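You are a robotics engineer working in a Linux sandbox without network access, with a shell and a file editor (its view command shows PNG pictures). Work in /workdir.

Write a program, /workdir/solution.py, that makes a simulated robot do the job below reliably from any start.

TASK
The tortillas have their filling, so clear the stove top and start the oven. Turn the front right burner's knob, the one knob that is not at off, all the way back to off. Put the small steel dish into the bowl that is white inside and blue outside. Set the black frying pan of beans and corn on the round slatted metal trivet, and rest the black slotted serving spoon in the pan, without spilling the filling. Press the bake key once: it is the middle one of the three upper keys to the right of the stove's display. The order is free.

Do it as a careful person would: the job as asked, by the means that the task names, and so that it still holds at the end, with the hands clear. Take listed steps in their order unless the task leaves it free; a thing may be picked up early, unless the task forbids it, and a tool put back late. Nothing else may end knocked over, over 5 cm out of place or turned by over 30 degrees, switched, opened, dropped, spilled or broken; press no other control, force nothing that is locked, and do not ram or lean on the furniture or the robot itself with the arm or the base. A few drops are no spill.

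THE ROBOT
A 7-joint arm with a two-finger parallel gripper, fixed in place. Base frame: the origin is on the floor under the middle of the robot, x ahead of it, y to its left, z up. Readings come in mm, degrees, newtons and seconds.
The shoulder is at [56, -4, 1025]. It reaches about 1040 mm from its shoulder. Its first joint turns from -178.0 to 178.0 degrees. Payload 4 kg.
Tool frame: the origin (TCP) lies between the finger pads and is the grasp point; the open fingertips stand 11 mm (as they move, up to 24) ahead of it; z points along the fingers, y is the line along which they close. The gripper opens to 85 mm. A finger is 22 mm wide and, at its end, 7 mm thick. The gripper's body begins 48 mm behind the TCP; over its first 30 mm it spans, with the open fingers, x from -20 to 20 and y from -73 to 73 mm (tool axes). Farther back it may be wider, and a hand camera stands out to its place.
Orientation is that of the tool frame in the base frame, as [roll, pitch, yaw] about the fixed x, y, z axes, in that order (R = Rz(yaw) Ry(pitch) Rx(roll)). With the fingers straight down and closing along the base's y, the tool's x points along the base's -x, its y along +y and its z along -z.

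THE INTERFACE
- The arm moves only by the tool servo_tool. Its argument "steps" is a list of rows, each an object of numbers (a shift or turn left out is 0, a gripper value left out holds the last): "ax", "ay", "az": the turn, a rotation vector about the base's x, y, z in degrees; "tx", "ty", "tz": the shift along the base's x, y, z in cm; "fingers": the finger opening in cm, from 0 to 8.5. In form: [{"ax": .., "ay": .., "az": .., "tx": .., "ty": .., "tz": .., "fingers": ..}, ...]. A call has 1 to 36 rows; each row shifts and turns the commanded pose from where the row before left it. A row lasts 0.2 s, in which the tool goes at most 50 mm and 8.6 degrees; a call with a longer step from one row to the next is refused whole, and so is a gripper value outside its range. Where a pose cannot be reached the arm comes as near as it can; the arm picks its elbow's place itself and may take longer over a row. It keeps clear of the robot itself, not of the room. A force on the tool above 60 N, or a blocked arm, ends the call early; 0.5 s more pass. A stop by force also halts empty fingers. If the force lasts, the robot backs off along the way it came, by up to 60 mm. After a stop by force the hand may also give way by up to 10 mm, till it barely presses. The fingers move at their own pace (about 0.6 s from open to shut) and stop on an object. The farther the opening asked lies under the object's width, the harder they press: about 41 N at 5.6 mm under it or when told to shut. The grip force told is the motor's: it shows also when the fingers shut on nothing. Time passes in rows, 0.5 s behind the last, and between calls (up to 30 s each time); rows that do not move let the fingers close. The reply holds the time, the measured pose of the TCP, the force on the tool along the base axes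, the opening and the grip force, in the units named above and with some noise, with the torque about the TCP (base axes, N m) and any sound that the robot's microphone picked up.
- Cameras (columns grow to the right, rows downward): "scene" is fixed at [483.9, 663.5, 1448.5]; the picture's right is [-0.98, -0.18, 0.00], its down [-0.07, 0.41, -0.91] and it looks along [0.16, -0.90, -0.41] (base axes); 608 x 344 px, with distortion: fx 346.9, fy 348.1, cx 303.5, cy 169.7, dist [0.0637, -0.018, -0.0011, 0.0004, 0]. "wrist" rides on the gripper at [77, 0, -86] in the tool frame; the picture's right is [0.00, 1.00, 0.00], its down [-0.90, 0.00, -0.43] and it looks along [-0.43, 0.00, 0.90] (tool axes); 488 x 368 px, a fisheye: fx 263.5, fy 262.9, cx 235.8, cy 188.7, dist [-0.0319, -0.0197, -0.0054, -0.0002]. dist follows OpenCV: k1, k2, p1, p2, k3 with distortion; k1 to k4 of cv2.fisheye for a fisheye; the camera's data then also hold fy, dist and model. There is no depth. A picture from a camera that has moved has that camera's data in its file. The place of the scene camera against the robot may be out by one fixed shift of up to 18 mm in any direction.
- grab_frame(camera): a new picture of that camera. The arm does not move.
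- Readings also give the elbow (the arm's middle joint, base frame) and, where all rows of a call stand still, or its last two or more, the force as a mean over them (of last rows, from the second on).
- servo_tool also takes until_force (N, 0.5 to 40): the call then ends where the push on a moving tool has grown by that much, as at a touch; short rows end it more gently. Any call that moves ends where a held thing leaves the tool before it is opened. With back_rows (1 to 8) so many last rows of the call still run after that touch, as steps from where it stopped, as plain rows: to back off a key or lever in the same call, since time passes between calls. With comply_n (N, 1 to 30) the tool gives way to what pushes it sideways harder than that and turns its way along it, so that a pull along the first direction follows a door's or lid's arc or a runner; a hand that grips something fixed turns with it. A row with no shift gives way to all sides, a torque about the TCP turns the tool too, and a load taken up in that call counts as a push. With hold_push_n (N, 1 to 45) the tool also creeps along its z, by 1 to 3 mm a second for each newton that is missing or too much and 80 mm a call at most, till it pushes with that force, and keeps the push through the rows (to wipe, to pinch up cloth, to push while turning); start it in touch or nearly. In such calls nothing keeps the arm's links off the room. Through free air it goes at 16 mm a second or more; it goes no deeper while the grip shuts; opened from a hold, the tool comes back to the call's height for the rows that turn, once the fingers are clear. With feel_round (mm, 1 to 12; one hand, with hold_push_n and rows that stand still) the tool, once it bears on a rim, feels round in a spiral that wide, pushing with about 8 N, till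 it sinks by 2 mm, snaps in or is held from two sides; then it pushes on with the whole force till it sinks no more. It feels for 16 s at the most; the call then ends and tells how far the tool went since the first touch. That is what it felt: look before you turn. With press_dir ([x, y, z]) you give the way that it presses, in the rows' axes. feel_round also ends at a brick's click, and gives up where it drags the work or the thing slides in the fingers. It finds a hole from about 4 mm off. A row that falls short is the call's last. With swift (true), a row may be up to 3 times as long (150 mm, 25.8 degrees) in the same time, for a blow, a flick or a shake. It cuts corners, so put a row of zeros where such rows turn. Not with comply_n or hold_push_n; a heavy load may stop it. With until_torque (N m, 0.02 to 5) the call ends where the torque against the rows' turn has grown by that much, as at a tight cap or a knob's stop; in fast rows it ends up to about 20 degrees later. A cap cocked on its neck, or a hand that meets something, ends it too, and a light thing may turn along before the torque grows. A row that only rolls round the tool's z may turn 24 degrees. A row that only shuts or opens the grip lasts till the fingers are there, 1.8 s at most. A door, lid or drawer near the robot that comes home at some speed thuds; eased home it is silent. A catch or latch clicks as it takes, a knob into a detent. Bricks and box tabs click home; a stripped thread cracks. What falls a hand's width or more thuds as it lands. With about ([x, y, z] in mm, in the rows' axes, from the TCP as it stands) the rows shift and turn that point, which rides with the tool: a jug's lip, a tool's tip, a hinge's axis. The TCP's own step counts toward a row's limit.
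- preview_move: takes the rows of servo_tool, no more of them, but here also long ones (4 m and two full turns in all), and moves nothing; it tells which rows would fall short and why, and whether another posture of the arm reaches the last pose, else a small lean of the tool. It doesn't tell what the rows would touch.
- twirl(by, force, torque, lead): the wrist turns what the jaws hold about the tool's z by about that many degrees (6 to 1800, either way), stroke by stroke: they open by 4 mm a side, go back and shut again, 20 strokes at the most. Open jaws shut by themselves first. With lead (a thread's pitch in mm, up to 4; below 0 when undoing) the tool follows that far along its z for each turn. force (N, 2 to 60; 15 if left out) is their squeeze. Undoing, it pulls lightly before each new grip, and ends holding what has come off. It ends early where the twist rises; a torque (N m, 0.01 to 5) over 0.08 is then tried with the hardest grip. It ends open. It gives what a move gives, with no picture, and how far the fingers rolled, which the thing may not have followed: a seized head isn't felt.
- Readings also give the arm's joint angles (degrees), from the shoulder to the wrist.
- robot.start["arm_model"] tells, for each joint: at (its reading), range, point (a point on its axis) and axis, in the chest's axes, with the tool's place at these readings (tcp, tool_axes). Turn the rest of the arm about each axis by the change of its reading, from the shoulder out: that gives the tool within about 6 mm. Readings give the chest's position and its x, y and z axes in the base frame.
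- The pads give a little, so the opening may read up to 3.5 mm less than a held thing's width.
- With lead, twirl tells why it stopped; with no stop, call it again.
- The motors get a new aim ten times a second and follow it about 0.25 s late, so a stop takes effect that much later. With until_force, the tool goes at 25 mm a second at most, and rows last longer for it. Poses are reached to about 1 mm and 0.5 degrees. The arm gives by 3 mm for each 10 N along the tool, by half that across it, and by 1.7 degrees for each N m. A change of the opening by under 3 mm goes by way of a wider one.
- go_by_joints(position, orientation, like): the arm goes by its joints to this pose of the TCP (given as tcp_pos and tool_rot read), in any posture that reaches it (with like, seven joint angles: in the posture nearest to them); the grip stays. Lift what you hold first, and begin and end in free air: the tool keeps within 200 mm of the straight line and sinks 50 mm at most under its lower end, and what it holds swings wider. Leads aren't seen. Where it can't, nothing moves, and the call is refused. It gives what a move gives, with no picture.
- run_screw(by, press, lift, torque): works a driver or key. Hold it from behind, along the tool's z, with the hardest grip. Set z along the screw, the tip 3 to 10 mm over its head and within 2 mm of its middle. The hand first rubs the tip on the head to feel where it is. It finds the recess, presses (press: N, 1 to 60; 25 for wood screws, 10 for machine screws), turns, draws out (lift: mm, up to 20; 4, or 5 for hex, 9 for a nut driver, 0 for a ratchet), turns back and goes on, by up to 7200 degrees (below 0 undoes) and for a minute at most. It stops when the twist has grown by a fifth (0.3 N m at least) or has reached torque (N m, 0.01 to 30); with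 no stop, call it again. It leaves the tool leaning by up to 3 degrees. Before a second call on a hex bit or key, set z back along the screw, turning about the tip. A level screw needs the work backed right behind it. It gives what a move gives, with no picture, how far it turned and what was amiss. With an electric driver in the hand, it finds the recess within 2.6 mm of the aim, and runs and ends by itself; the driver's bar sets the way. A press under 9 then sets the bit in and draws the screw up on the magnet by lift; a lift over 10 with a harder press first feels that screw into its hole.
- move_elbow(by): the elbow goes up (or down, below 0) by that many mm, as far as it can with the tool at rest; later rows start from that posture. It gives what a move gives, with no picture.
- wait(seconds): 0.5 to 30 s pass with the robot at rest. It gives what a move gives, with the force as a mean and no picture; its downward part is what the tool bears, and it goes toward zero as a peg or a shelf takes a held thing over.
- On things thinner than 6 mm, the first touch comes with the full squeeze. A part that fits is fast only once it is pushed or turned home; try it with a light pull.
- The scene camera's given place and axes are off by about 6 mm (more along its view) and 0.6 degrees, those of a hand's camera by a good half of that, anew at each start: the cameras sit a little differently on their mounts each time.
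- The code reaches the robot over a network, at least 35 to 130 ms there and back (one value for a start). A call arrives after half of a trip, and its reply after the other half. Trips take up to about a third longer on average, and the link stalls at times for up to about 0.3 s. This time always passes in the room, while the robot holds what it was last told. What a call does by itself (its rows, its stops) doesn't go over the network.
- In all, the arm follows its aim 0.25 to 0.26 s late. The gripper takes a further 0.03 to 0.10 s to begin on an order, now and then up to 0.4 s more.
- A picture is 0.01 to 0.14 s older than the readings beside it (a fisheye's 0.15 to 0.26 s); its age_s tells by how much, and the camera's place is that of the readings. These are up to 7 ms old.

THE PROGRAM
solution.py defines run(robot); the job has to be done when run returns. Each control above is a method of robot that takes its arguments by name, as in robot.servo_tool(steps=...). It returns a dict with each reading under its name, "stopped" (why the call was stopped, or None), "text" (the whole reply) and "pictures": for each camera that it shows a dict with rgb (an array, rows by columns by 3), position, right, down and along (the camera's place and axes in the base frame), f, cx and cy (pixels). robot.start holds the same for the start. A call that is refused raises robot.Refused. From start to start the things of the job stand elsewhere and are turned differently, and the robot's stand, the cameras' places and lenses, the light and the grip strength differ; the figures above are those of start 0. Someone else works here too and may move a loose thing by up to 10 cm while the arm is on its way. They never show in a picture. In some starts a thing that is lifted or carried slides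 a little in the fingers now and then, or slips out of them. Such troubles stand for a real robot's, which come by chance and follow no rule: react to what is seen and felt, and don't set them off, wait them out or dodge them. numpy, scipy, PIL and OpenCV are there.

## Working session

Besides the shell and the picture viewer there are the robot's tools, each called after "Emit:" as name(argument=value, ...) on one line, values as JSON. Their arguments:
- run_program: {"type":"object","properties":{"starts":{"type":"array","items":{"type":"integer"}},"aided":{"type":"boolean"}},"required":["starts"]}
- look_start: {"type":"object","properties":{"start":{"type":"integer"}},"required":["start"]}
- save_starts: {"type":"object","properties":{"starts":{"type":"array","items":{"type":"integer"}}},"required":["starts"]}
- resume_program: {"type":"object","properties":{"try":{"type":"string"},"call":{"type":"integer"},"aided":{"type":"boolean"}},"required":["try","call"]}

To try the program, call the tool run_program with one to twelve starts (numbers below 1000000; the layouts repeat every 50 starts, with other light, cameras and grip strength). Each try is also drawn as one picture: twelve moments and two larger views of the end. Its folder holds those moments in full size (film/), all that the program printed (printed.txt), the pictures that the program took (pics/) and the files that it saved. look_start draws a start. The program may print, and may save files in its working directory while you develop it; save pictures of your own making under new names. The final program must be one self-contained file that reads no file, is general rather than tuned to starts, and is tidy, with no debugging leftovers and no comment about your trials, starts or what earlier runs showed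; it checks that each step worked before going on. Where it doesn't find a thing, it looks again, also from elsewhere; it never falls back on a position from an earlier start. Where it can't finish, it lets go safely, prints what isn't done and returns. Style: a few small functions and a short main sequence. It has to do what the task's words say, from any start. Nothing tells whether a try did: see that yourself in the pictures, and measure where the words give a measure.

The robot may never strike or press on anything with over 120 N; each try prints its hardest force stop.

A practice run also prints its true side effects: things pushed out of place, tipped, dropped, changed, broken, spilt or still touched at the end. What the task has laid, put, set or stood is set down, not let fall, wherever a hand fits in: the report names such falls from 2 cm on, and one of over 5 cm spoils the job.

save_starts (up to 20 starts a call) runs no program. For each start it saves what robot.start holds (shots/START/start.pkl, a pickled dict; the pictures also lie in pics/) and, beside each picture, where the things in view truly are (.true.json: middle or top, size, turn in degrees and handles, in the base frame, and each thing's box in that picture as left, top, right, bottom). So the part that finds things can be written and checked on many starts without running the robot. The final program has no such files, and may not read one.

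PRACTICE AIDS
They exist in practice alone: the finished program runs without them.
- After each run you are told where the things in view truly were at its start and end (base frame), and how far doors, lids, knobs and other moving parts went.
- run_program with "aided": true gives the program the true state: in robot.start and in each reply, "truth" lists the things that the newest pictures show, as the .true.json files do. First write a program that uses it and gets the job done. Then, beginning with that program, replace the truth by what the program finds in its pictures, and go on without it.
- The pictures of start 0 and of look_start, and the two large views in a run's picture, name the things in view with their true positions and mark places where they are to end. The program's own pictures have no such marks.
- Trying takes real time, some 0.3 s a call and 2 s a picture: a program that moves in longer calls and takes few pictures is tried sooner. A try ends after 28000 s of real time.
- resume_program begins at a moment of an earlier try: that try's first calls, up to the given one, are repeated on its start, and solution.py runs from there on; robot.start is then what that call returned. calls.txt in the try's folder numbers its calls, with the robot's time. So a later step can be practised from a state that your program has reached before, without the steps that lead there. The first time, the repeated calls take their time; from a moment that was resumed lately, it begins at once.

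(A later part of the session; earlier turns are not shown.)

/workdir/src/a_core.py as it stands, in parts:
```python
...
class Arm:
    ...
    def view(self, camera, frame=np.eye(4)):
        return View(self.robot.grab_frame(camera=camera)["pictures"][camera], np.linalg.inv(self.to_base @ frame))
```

View /workdir/end_a.png

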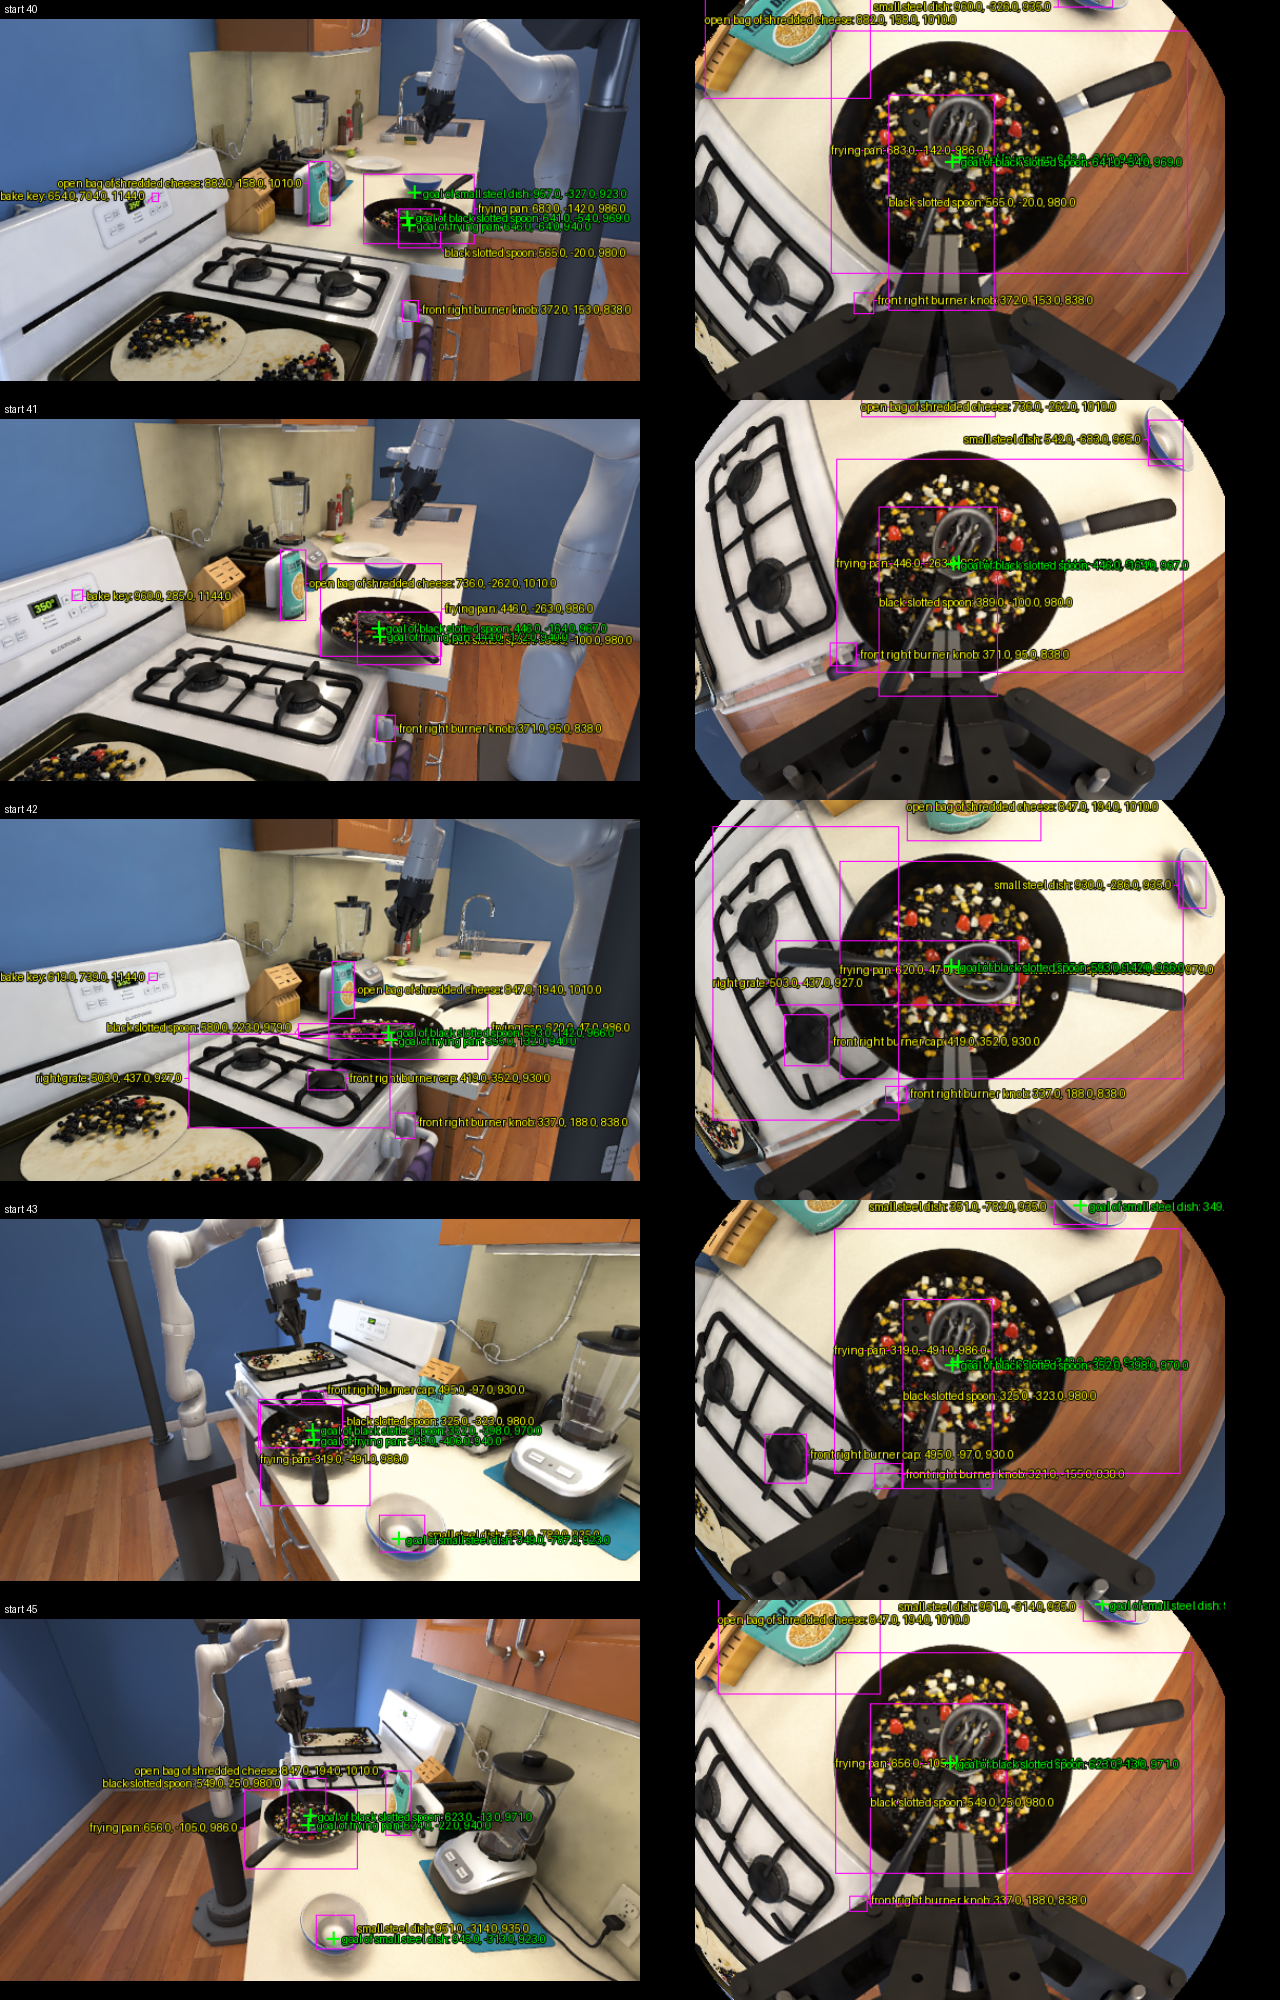

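View /workdir/end_b.png

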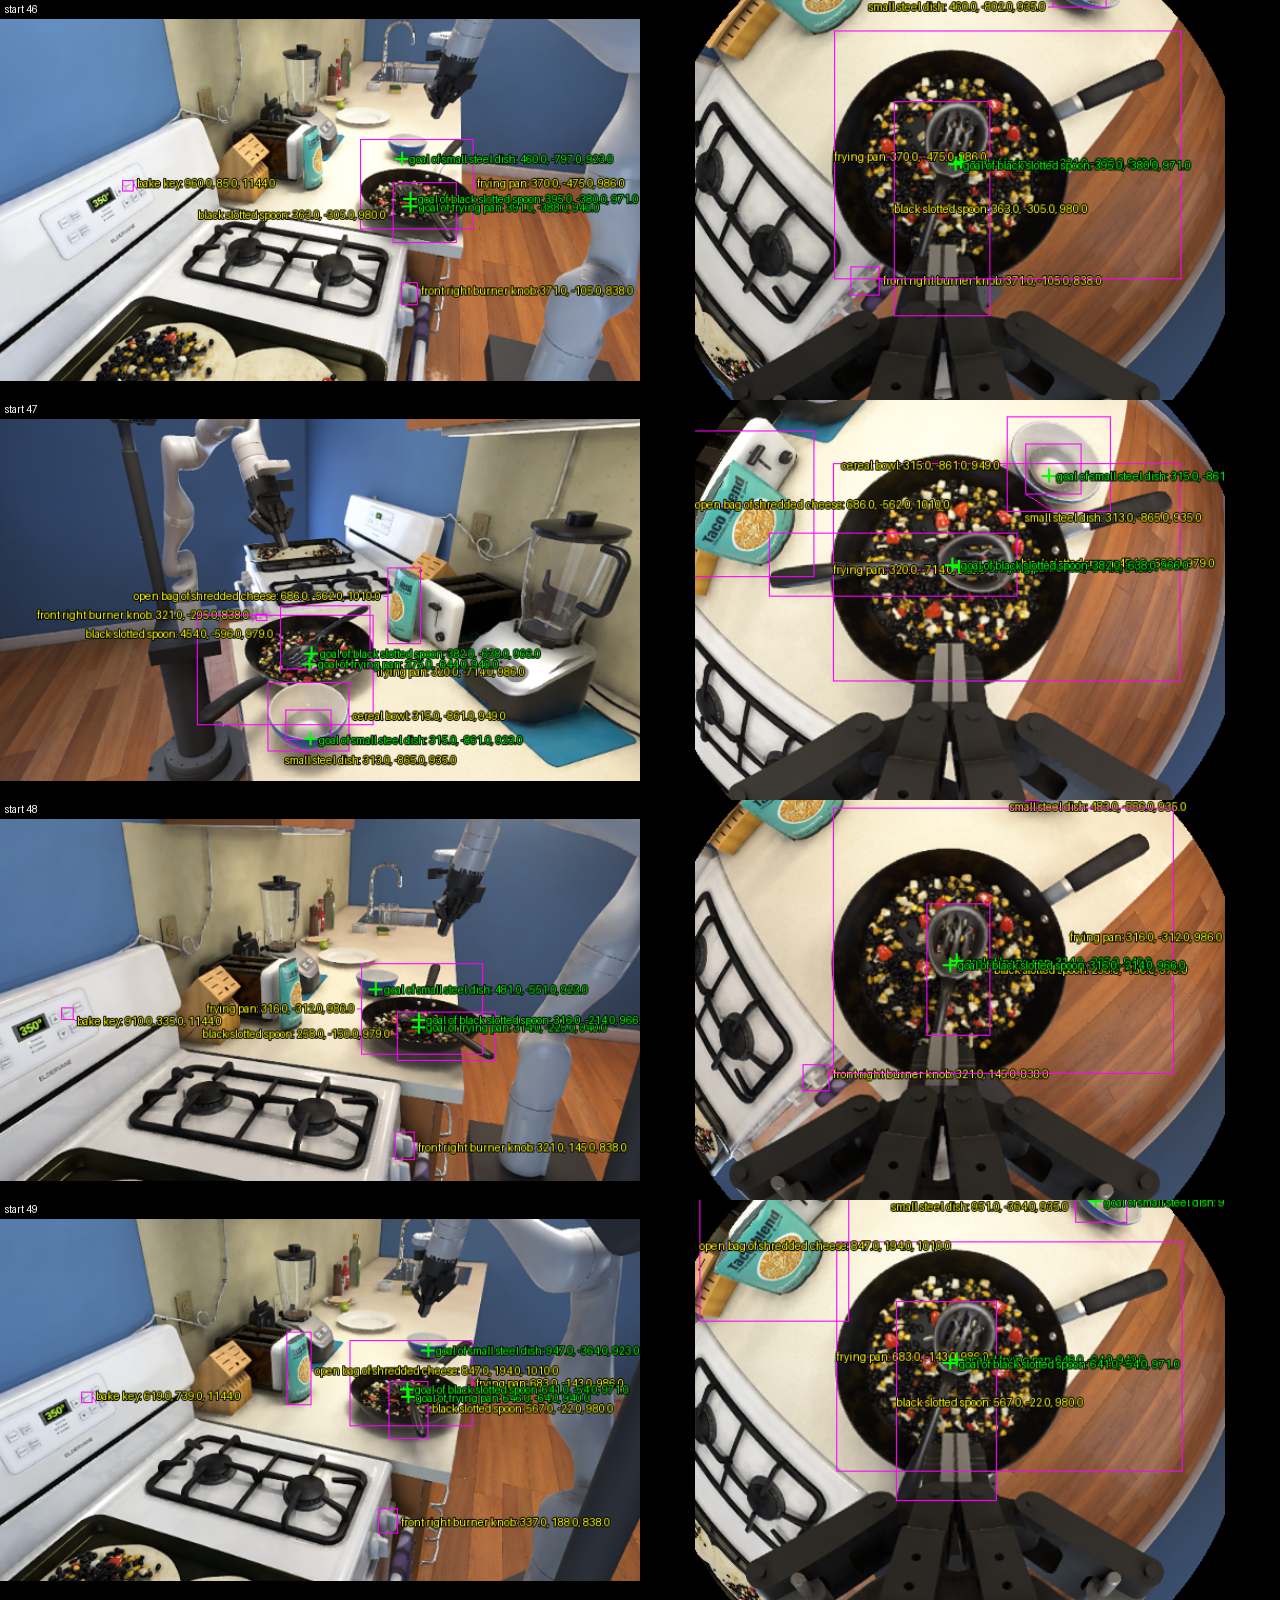

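```bash
cd /workdir && ls runs/059_start44/pics | head -100 | tr '\n' ' '; python3 - <<'E'
from PIL import Image, ImageDraw
import glob
C={40:(108,205-19),42:(124,978-819),43:(354,1324-1219),45:(405,1722-1619),47:(377,512-419)}
W=Image.new('RGB',(1500,480))
for i,(s,(x,y)) in enumerate(C.items()):
    fs=sorted(glob.glob(f'runs/059_start{s}/film/*.png'))
    for j,f in enumerate((fs[0],fs[-1])):
        im=Image.open(f).convert('RGB'); k=im.width/640
        c=im.crop((int(x*k-25),int(y*k-20),int(x*k+25),int(y*k+20))).resize((300,240),Image.LANCZOS)
        ImageDraw.Draw(c).text((3,3),f'{s} '+('start','end')[j],fill='red'); W.paste(c,(300*i,240*j))
print(im.size)
W.save('v.png')
E
grep -n grab_frame runs/059_start44/calls.txt | cut -d: -f2 | tr '\n' ';' | sed 's/ grab_frame//g'
```

```text
000_scene.json 000_scene.png 000_wrist.json 000_wrist.png 004_wrist.json 004_wrist.png 013_wrist.json 013_wrist.png 017_wrist.json 017_wrist.png 020_wrist.json 020_wrist.png 025_wrist.json 025_wrist.png 028_wrist.json 028_wrist.png 031_wrist.json 031_wrist.png 038_wrist.json 038_wrist.png 046_wrist.json 046_wrist.png 050_wrist.json 050_wrist.png 052_wrist.json 052_wrist.png 063_wrist.json 063_wrist.png 073_wrist.json 073_wrist.png 091_wrist.json 091_wrist.png 099_wrist.json 099_wrist.png 101_wrist.json 101_wrist.png 106_wrist.json 106_wrist.png 111_wrist.json 111_wrist.png 114_wrist.json 114_wrist.png 116_wrist.json 116_wrist.png 127_wrist.json 127_wrist.png 140_wrist.json 140_wrist.png 145_wrist.json 145_wrist.png 149_wrist.json 149_wrist.png 152_wrist.json 152_wrist.png 154_wrist.json 154_wrist.png 164_wrist.json 164_wrist.png 166_wrist.json 166_wrist.png 179_wrist.json 179_wrist.png 192_wrist.json 192_wrist.png 196_wrist.json 196_wrist.png 201_wrist.json 201_wrist.png 204_wrist.json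 204_wrist.png 206_wrist.json 206_wrist.png 215_wrist.json 215_wrist.png 223_wrist.json 223_wrist.png 232_wrist.json 232_wrist.png 237_wrist.json 237_wrist.png 240_wrist.json 240_wrist.png 243_wrist.json 243_wrist.png 245_wrist.json 245_wrist.png 251_wrist.json 251_wrist.png 261_wrist.json 261_wrist.png 265_wrist.json 265_wrist.png 266_scene.json 266_scene.png 274_wrist.json 274_wrist.png 280_scene.json 280_scene.png 283_scene.json 283_scene.png (640, 400)
3 5.5 s;10 31.0 s;13 37.2 s;15 41.1 s;19 50.3 s;21 54.9 s;23 60.3 s;28 72.7 s;34 85.3 s;37 92.1 s;39 96.4 s;48 112.7 s;56 122.0 s;72 141.1 s;78 155.6 s;80 161.1 s;84 171.9 s;88 180.9 s;90 186.3 s;92 190.3 s;101 211.0 s;112 234.2 s;116 245.0 s;120 253.8 s;122 259.3 s;124 263.8 s;133 285.0 s;135 286.7 s;146 309.7 s;157 341.6 s;161 352.0 s;165 360.1 s;168 368.0 s;170 376.3 s;177 401.1 s;185 421.5 s;193 441.8 s;197 450.9 s;200 458.3 s;203 466.0 s;205 470.3 s;210 492.8 s;219 513.2 s;223 522.0 s;224 526.5 s;232 543.0 s;238 553.2 s;241 557.2 s;244 561.2 s;247 565.0 s;250 568.9 s;253 572.8 s;256 576.9 s;268 602.3 s;275 615.9 s;285 635.5 s;289 646.0 s;291 651.0 s;295 659.5 s;298 666.8 s;
```

View /workdir/v.png

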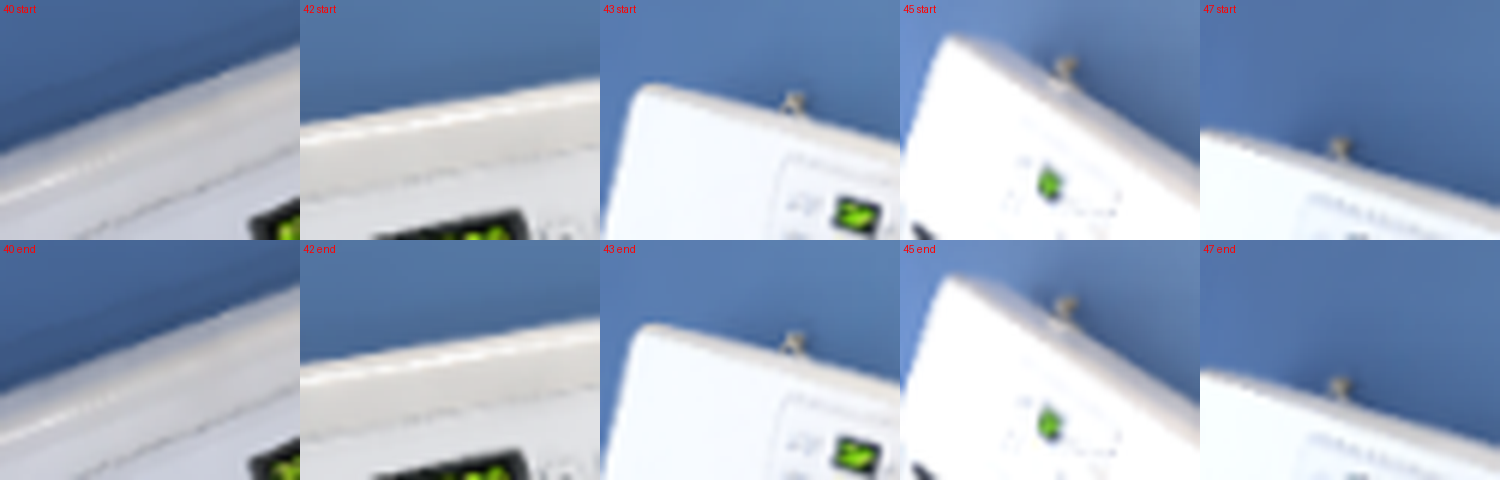

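```bash
cd /workdir && python3 - <<'E'
from PIL import Image, ImageDraw
import glob
C={40:(112,208),42:(122,180),43:(371,139),45:(405,132),47:(380,117)}
W=Image.new('RGB',(1500,480+2*283))
for i,(s,(x,y)) in enumerate(C.items()):
    fs=sorted(glob.glob(f'runs/059_start{s}/film/*.png'))
    for j,f in enumerate((fs[0],fs[-1])):
        im=Image.open(f).convert('RGB')
        c=im.crop((x-25,y-20,x+25,y+20)).resize((300,240),Image.LANCZOS)
        ImageDraw.Draw(c).text((3,3),f'{s} '+('start','end')[j],fill='red'); W.paste(c,(300*i,240*j))
for i,n in enumerate((114,116,149,152,154,164,166,179)):
    c=Image.open(f'runs/059_start44/pics/{n}_wrist.png').convert('RGB').resize((375,283))
    ImageDraw.Draw(c).text((3,3),f'44 pic {n}',fill='red'); W.paste(c,(375*(i%4),480+283*(i//4)))
W.save('v.png')
E
```

```text
(no output)
```

View /workdir/v.png

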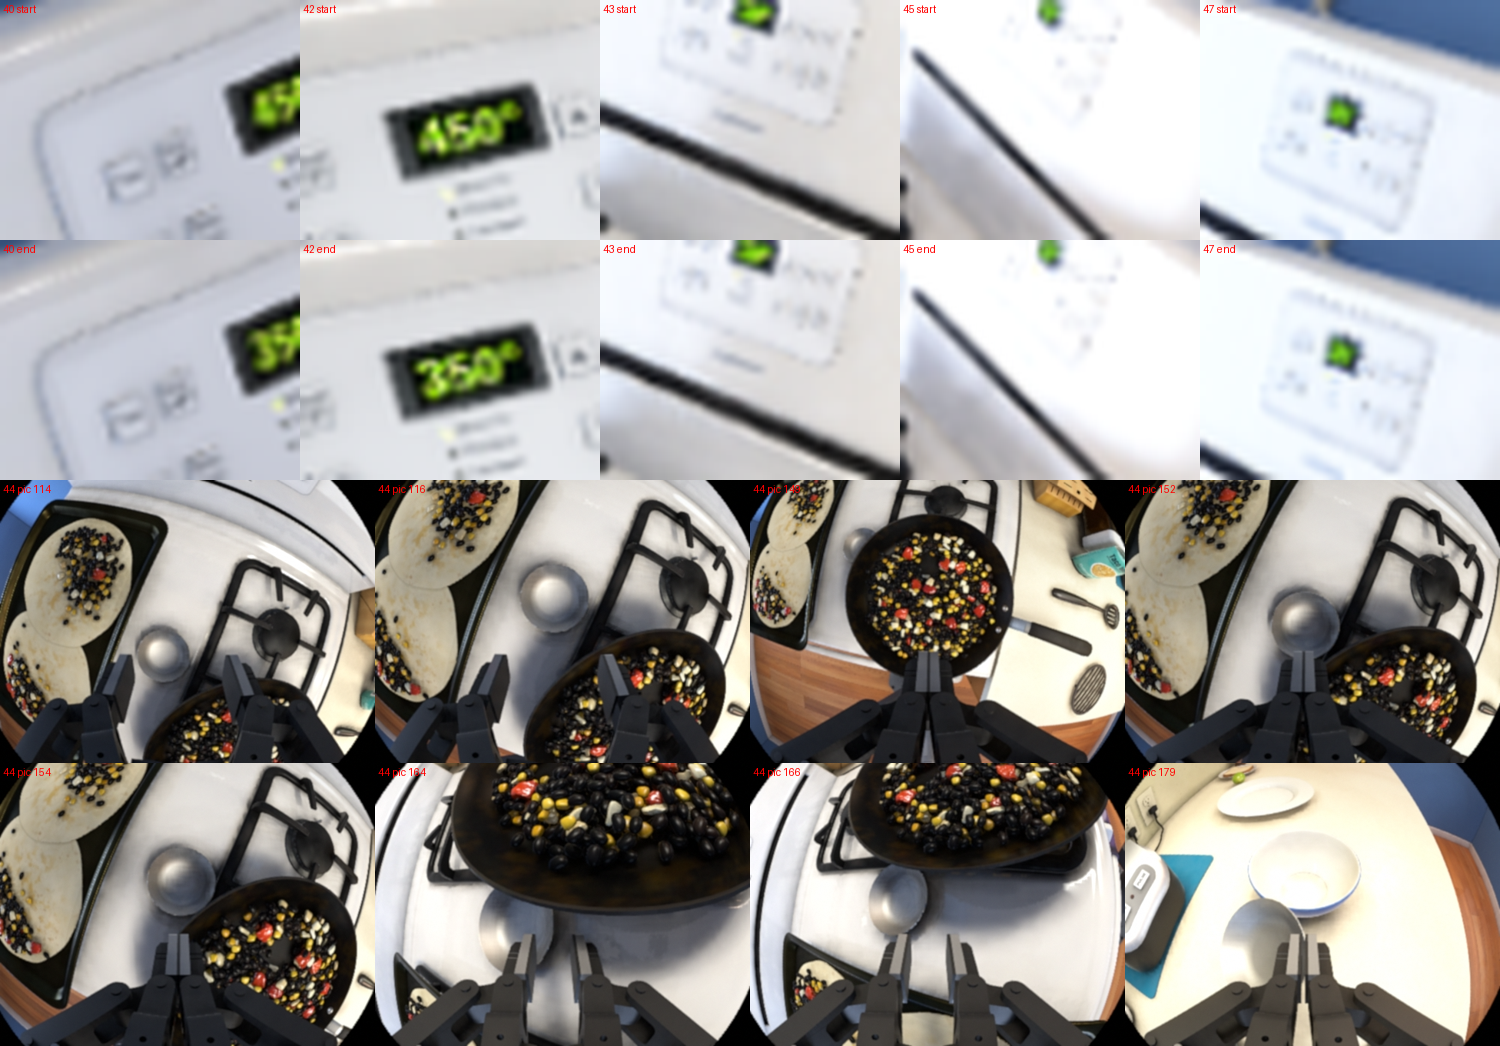

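```bash
cd /workdir && sed -n 133,186p runs/059_start44/calls.txt | tr '\n' ';'; python3 - <<'E'
from PIL import Image, ImageDraw
import json
ns=(179,192,196,201,204,206,215,223)
W=Image.new('RGB',(1500,2*283))
for i,n in enumerate(ns):
    c=Image.open(f'runs/059_start44/pics/{n}_wrist.png').convert('RGB').resize((375,283))
    ImageDraw.Draw(c).text((3,3),f'44 pic {n}',fill='red'); W.paste(c,(375*(i%4),283*(i//4)))
W.save('v.png')
E
```

```text
133 285.0 s grab_frame;134 286.6 s servo_tool;135 286.7 s grab_frame;136 290.1 s servo_tool;137 292.2 s servo_tool;138 293.2 s servo_tool;139 295.6 s servo_tool;140 296.7 s servo_tool;141 298.9 s servo_tool;142 303.2 s go_by_joints;143 305.4 s go_by_joints;144 308.1 s go_by_joints;145 309.6 s go_by_joints;146 309.7 s grab_frame;147 317.6 s go_by_joints;148 319.9 s go_by_joints;149 322.4 s go_by_joints;150 324.4 s go_by_joints;151 328.7 s servo_tool;152 329.7 s servo_tool;153 330.9 s servo_tool;154 332.9 s servo_tool;155 338.5 s go_by_joints;156 341.5 s go_by_joints;157 341.6 s grab_frame;158 347.1 s go_by_joints;159 349.5 s go_by_joints;160 351.9 s go_by_joints;161 352.0 s grab_frame;162 356.0 s go_by_joints;163 358.2 s go_by_joints;164 360.0 s go_by_joints;165 360.1 s grab_frame;166 364.9 s go_by_joints;167 367.9 s go_by_joints;168 368.0 s grab_frame;169 376.2 s go_by_joints;170 376.3 s grab_frame;171 380.7 s servo_tool;172 391.5 s go_by_joints;173 393.9 s go_by_joints;174 396.2 s go_by_joints;175 397.2 s servo_tool;176 401.0 s servo_tool;177 401.1 s grab_frame;178 406.8 s servo_tool;179 407.8 s servo_tool;180 410.0 s servo_tool;181 415.2 s go_by_joints;182 417.7 s go_by_joints;183 420.0 s go_by_joints;184 421.4 s go_by_joints;185 421.5 s grab_frame;186 428.0 s servo_tool;
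```

View /workdir/v.png

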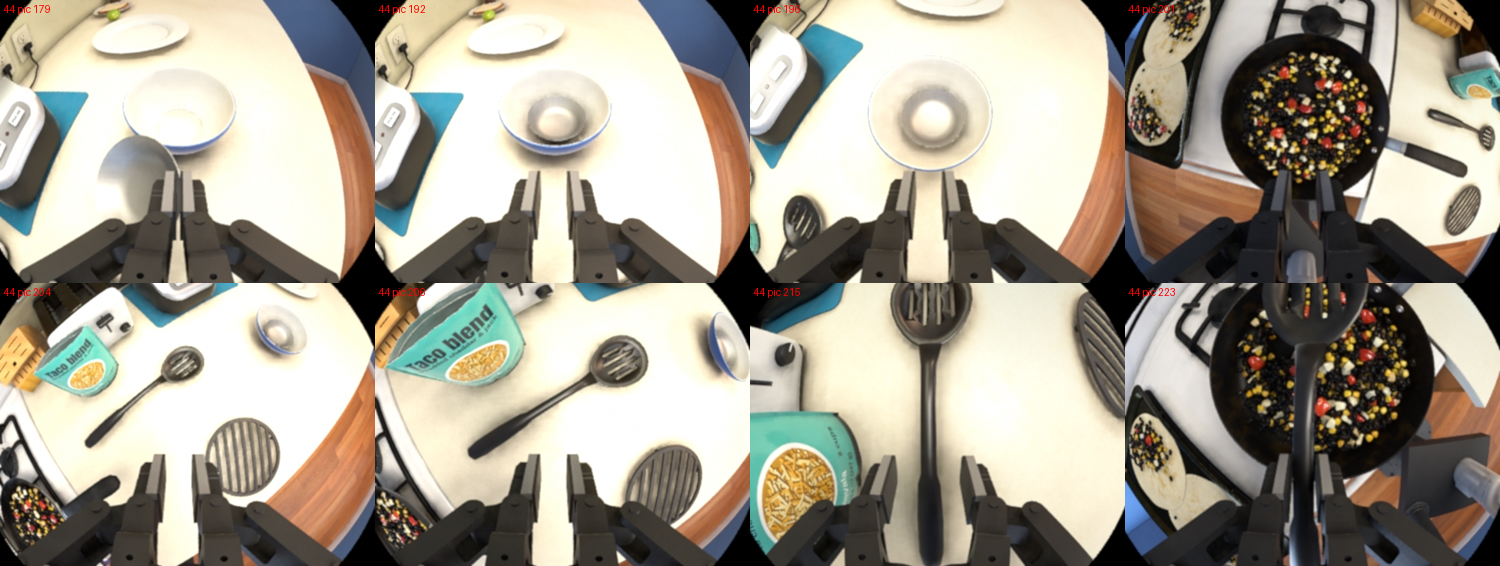

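```bash
cd /workdir && sed -n 99,125p runs/059_start44/calls.txt | tr '\n' ';'; echo; python3 - <<'E'
from PIL import Image, ImageDraw
import glob,re
rows=[]
def pics(s):
    g=[l.split() for l in open(f'runs/059_start{s}/calls.txt') if 'grab_frame' in l]
    fs=sorted(f for f in glob.glob(f'runs/059_start{s}/pics/*.png') if not f.split('/')[-1].startswith('000'))
    return [(int(a[0]),f) for a,f in zip(g,fs)]
sel=[(44,c,f) for c,f in pics(44) if 101<=c<=124]
sel+= [(45,c,f) for c,f in pics(45) if 122<=c<=172][:12]
sel+= [(47,c,f) for c,f in pics(47) if 122<=c<=195][:18]
W=Image.new('RGB',(1500,189*((len(sel)+5)//6)))
for i,(s,n,f) in enumerate(sel):
    c=Image.open(f).convert('RGB').resize((250,189))
    ImageDraw.Draw(c).text((3,3),f'{s} call {n}',fill='red'); W.paste(c,(250*(i%6),189*(i//6)))
W.save('v.png')
E
```

```text
99 208.0 s servo_tool;100 210.9 s servo_tool;101 211.0 s grab_frame;102 213.9 s servo_tool;103 214.9 s servo_tool;104 217.3 s servo_tool;105 218.3 s servo_tool;106 220.5 s servo_tool;107 222.9 s go_by_joints;108 227.1 s go_by_joints;109 229.5 s go_by_joints;110 232.3 s go_by_joints;111 234.2 s go_by_joints;112 234.2 s grab_frame;113 240.1 s go_by_joints;114 242.5 s go_by_joints;115 244.9 s go_by_joints;116 245.0 s grab_frame;117 249.4 s go_by_joints;118 251.8 s go_by_joints;119 253.7 s go_by_joints;120 253.8 s grab_frame;121 259.2 s go_by_joints;122 259.3 s grab_frame;123 263.7 s go_by_joints;124 263.8 s grab_frame;125 265.4 s servo_tool;
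```

View /workdir/v.png

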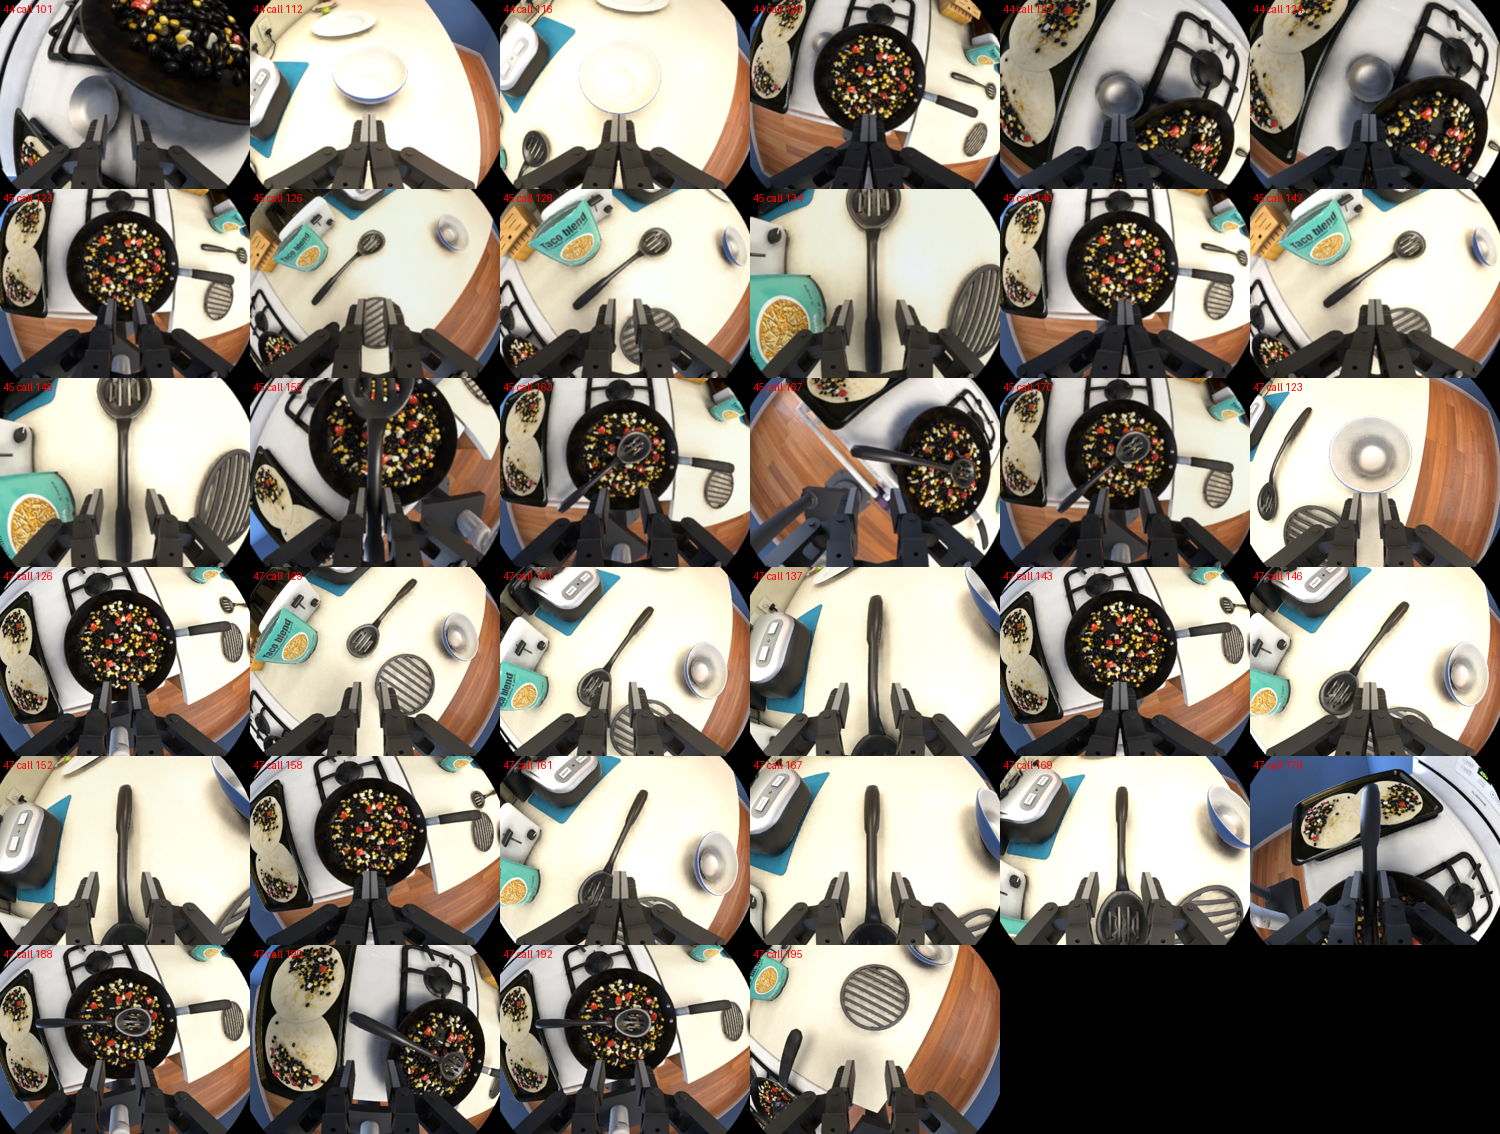

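```bash
cd /workdir && cmp solution.py runs/059_start49/solution.py && cmp solution.py solution_final_v4.py && echo identical
```

```text
identical
```

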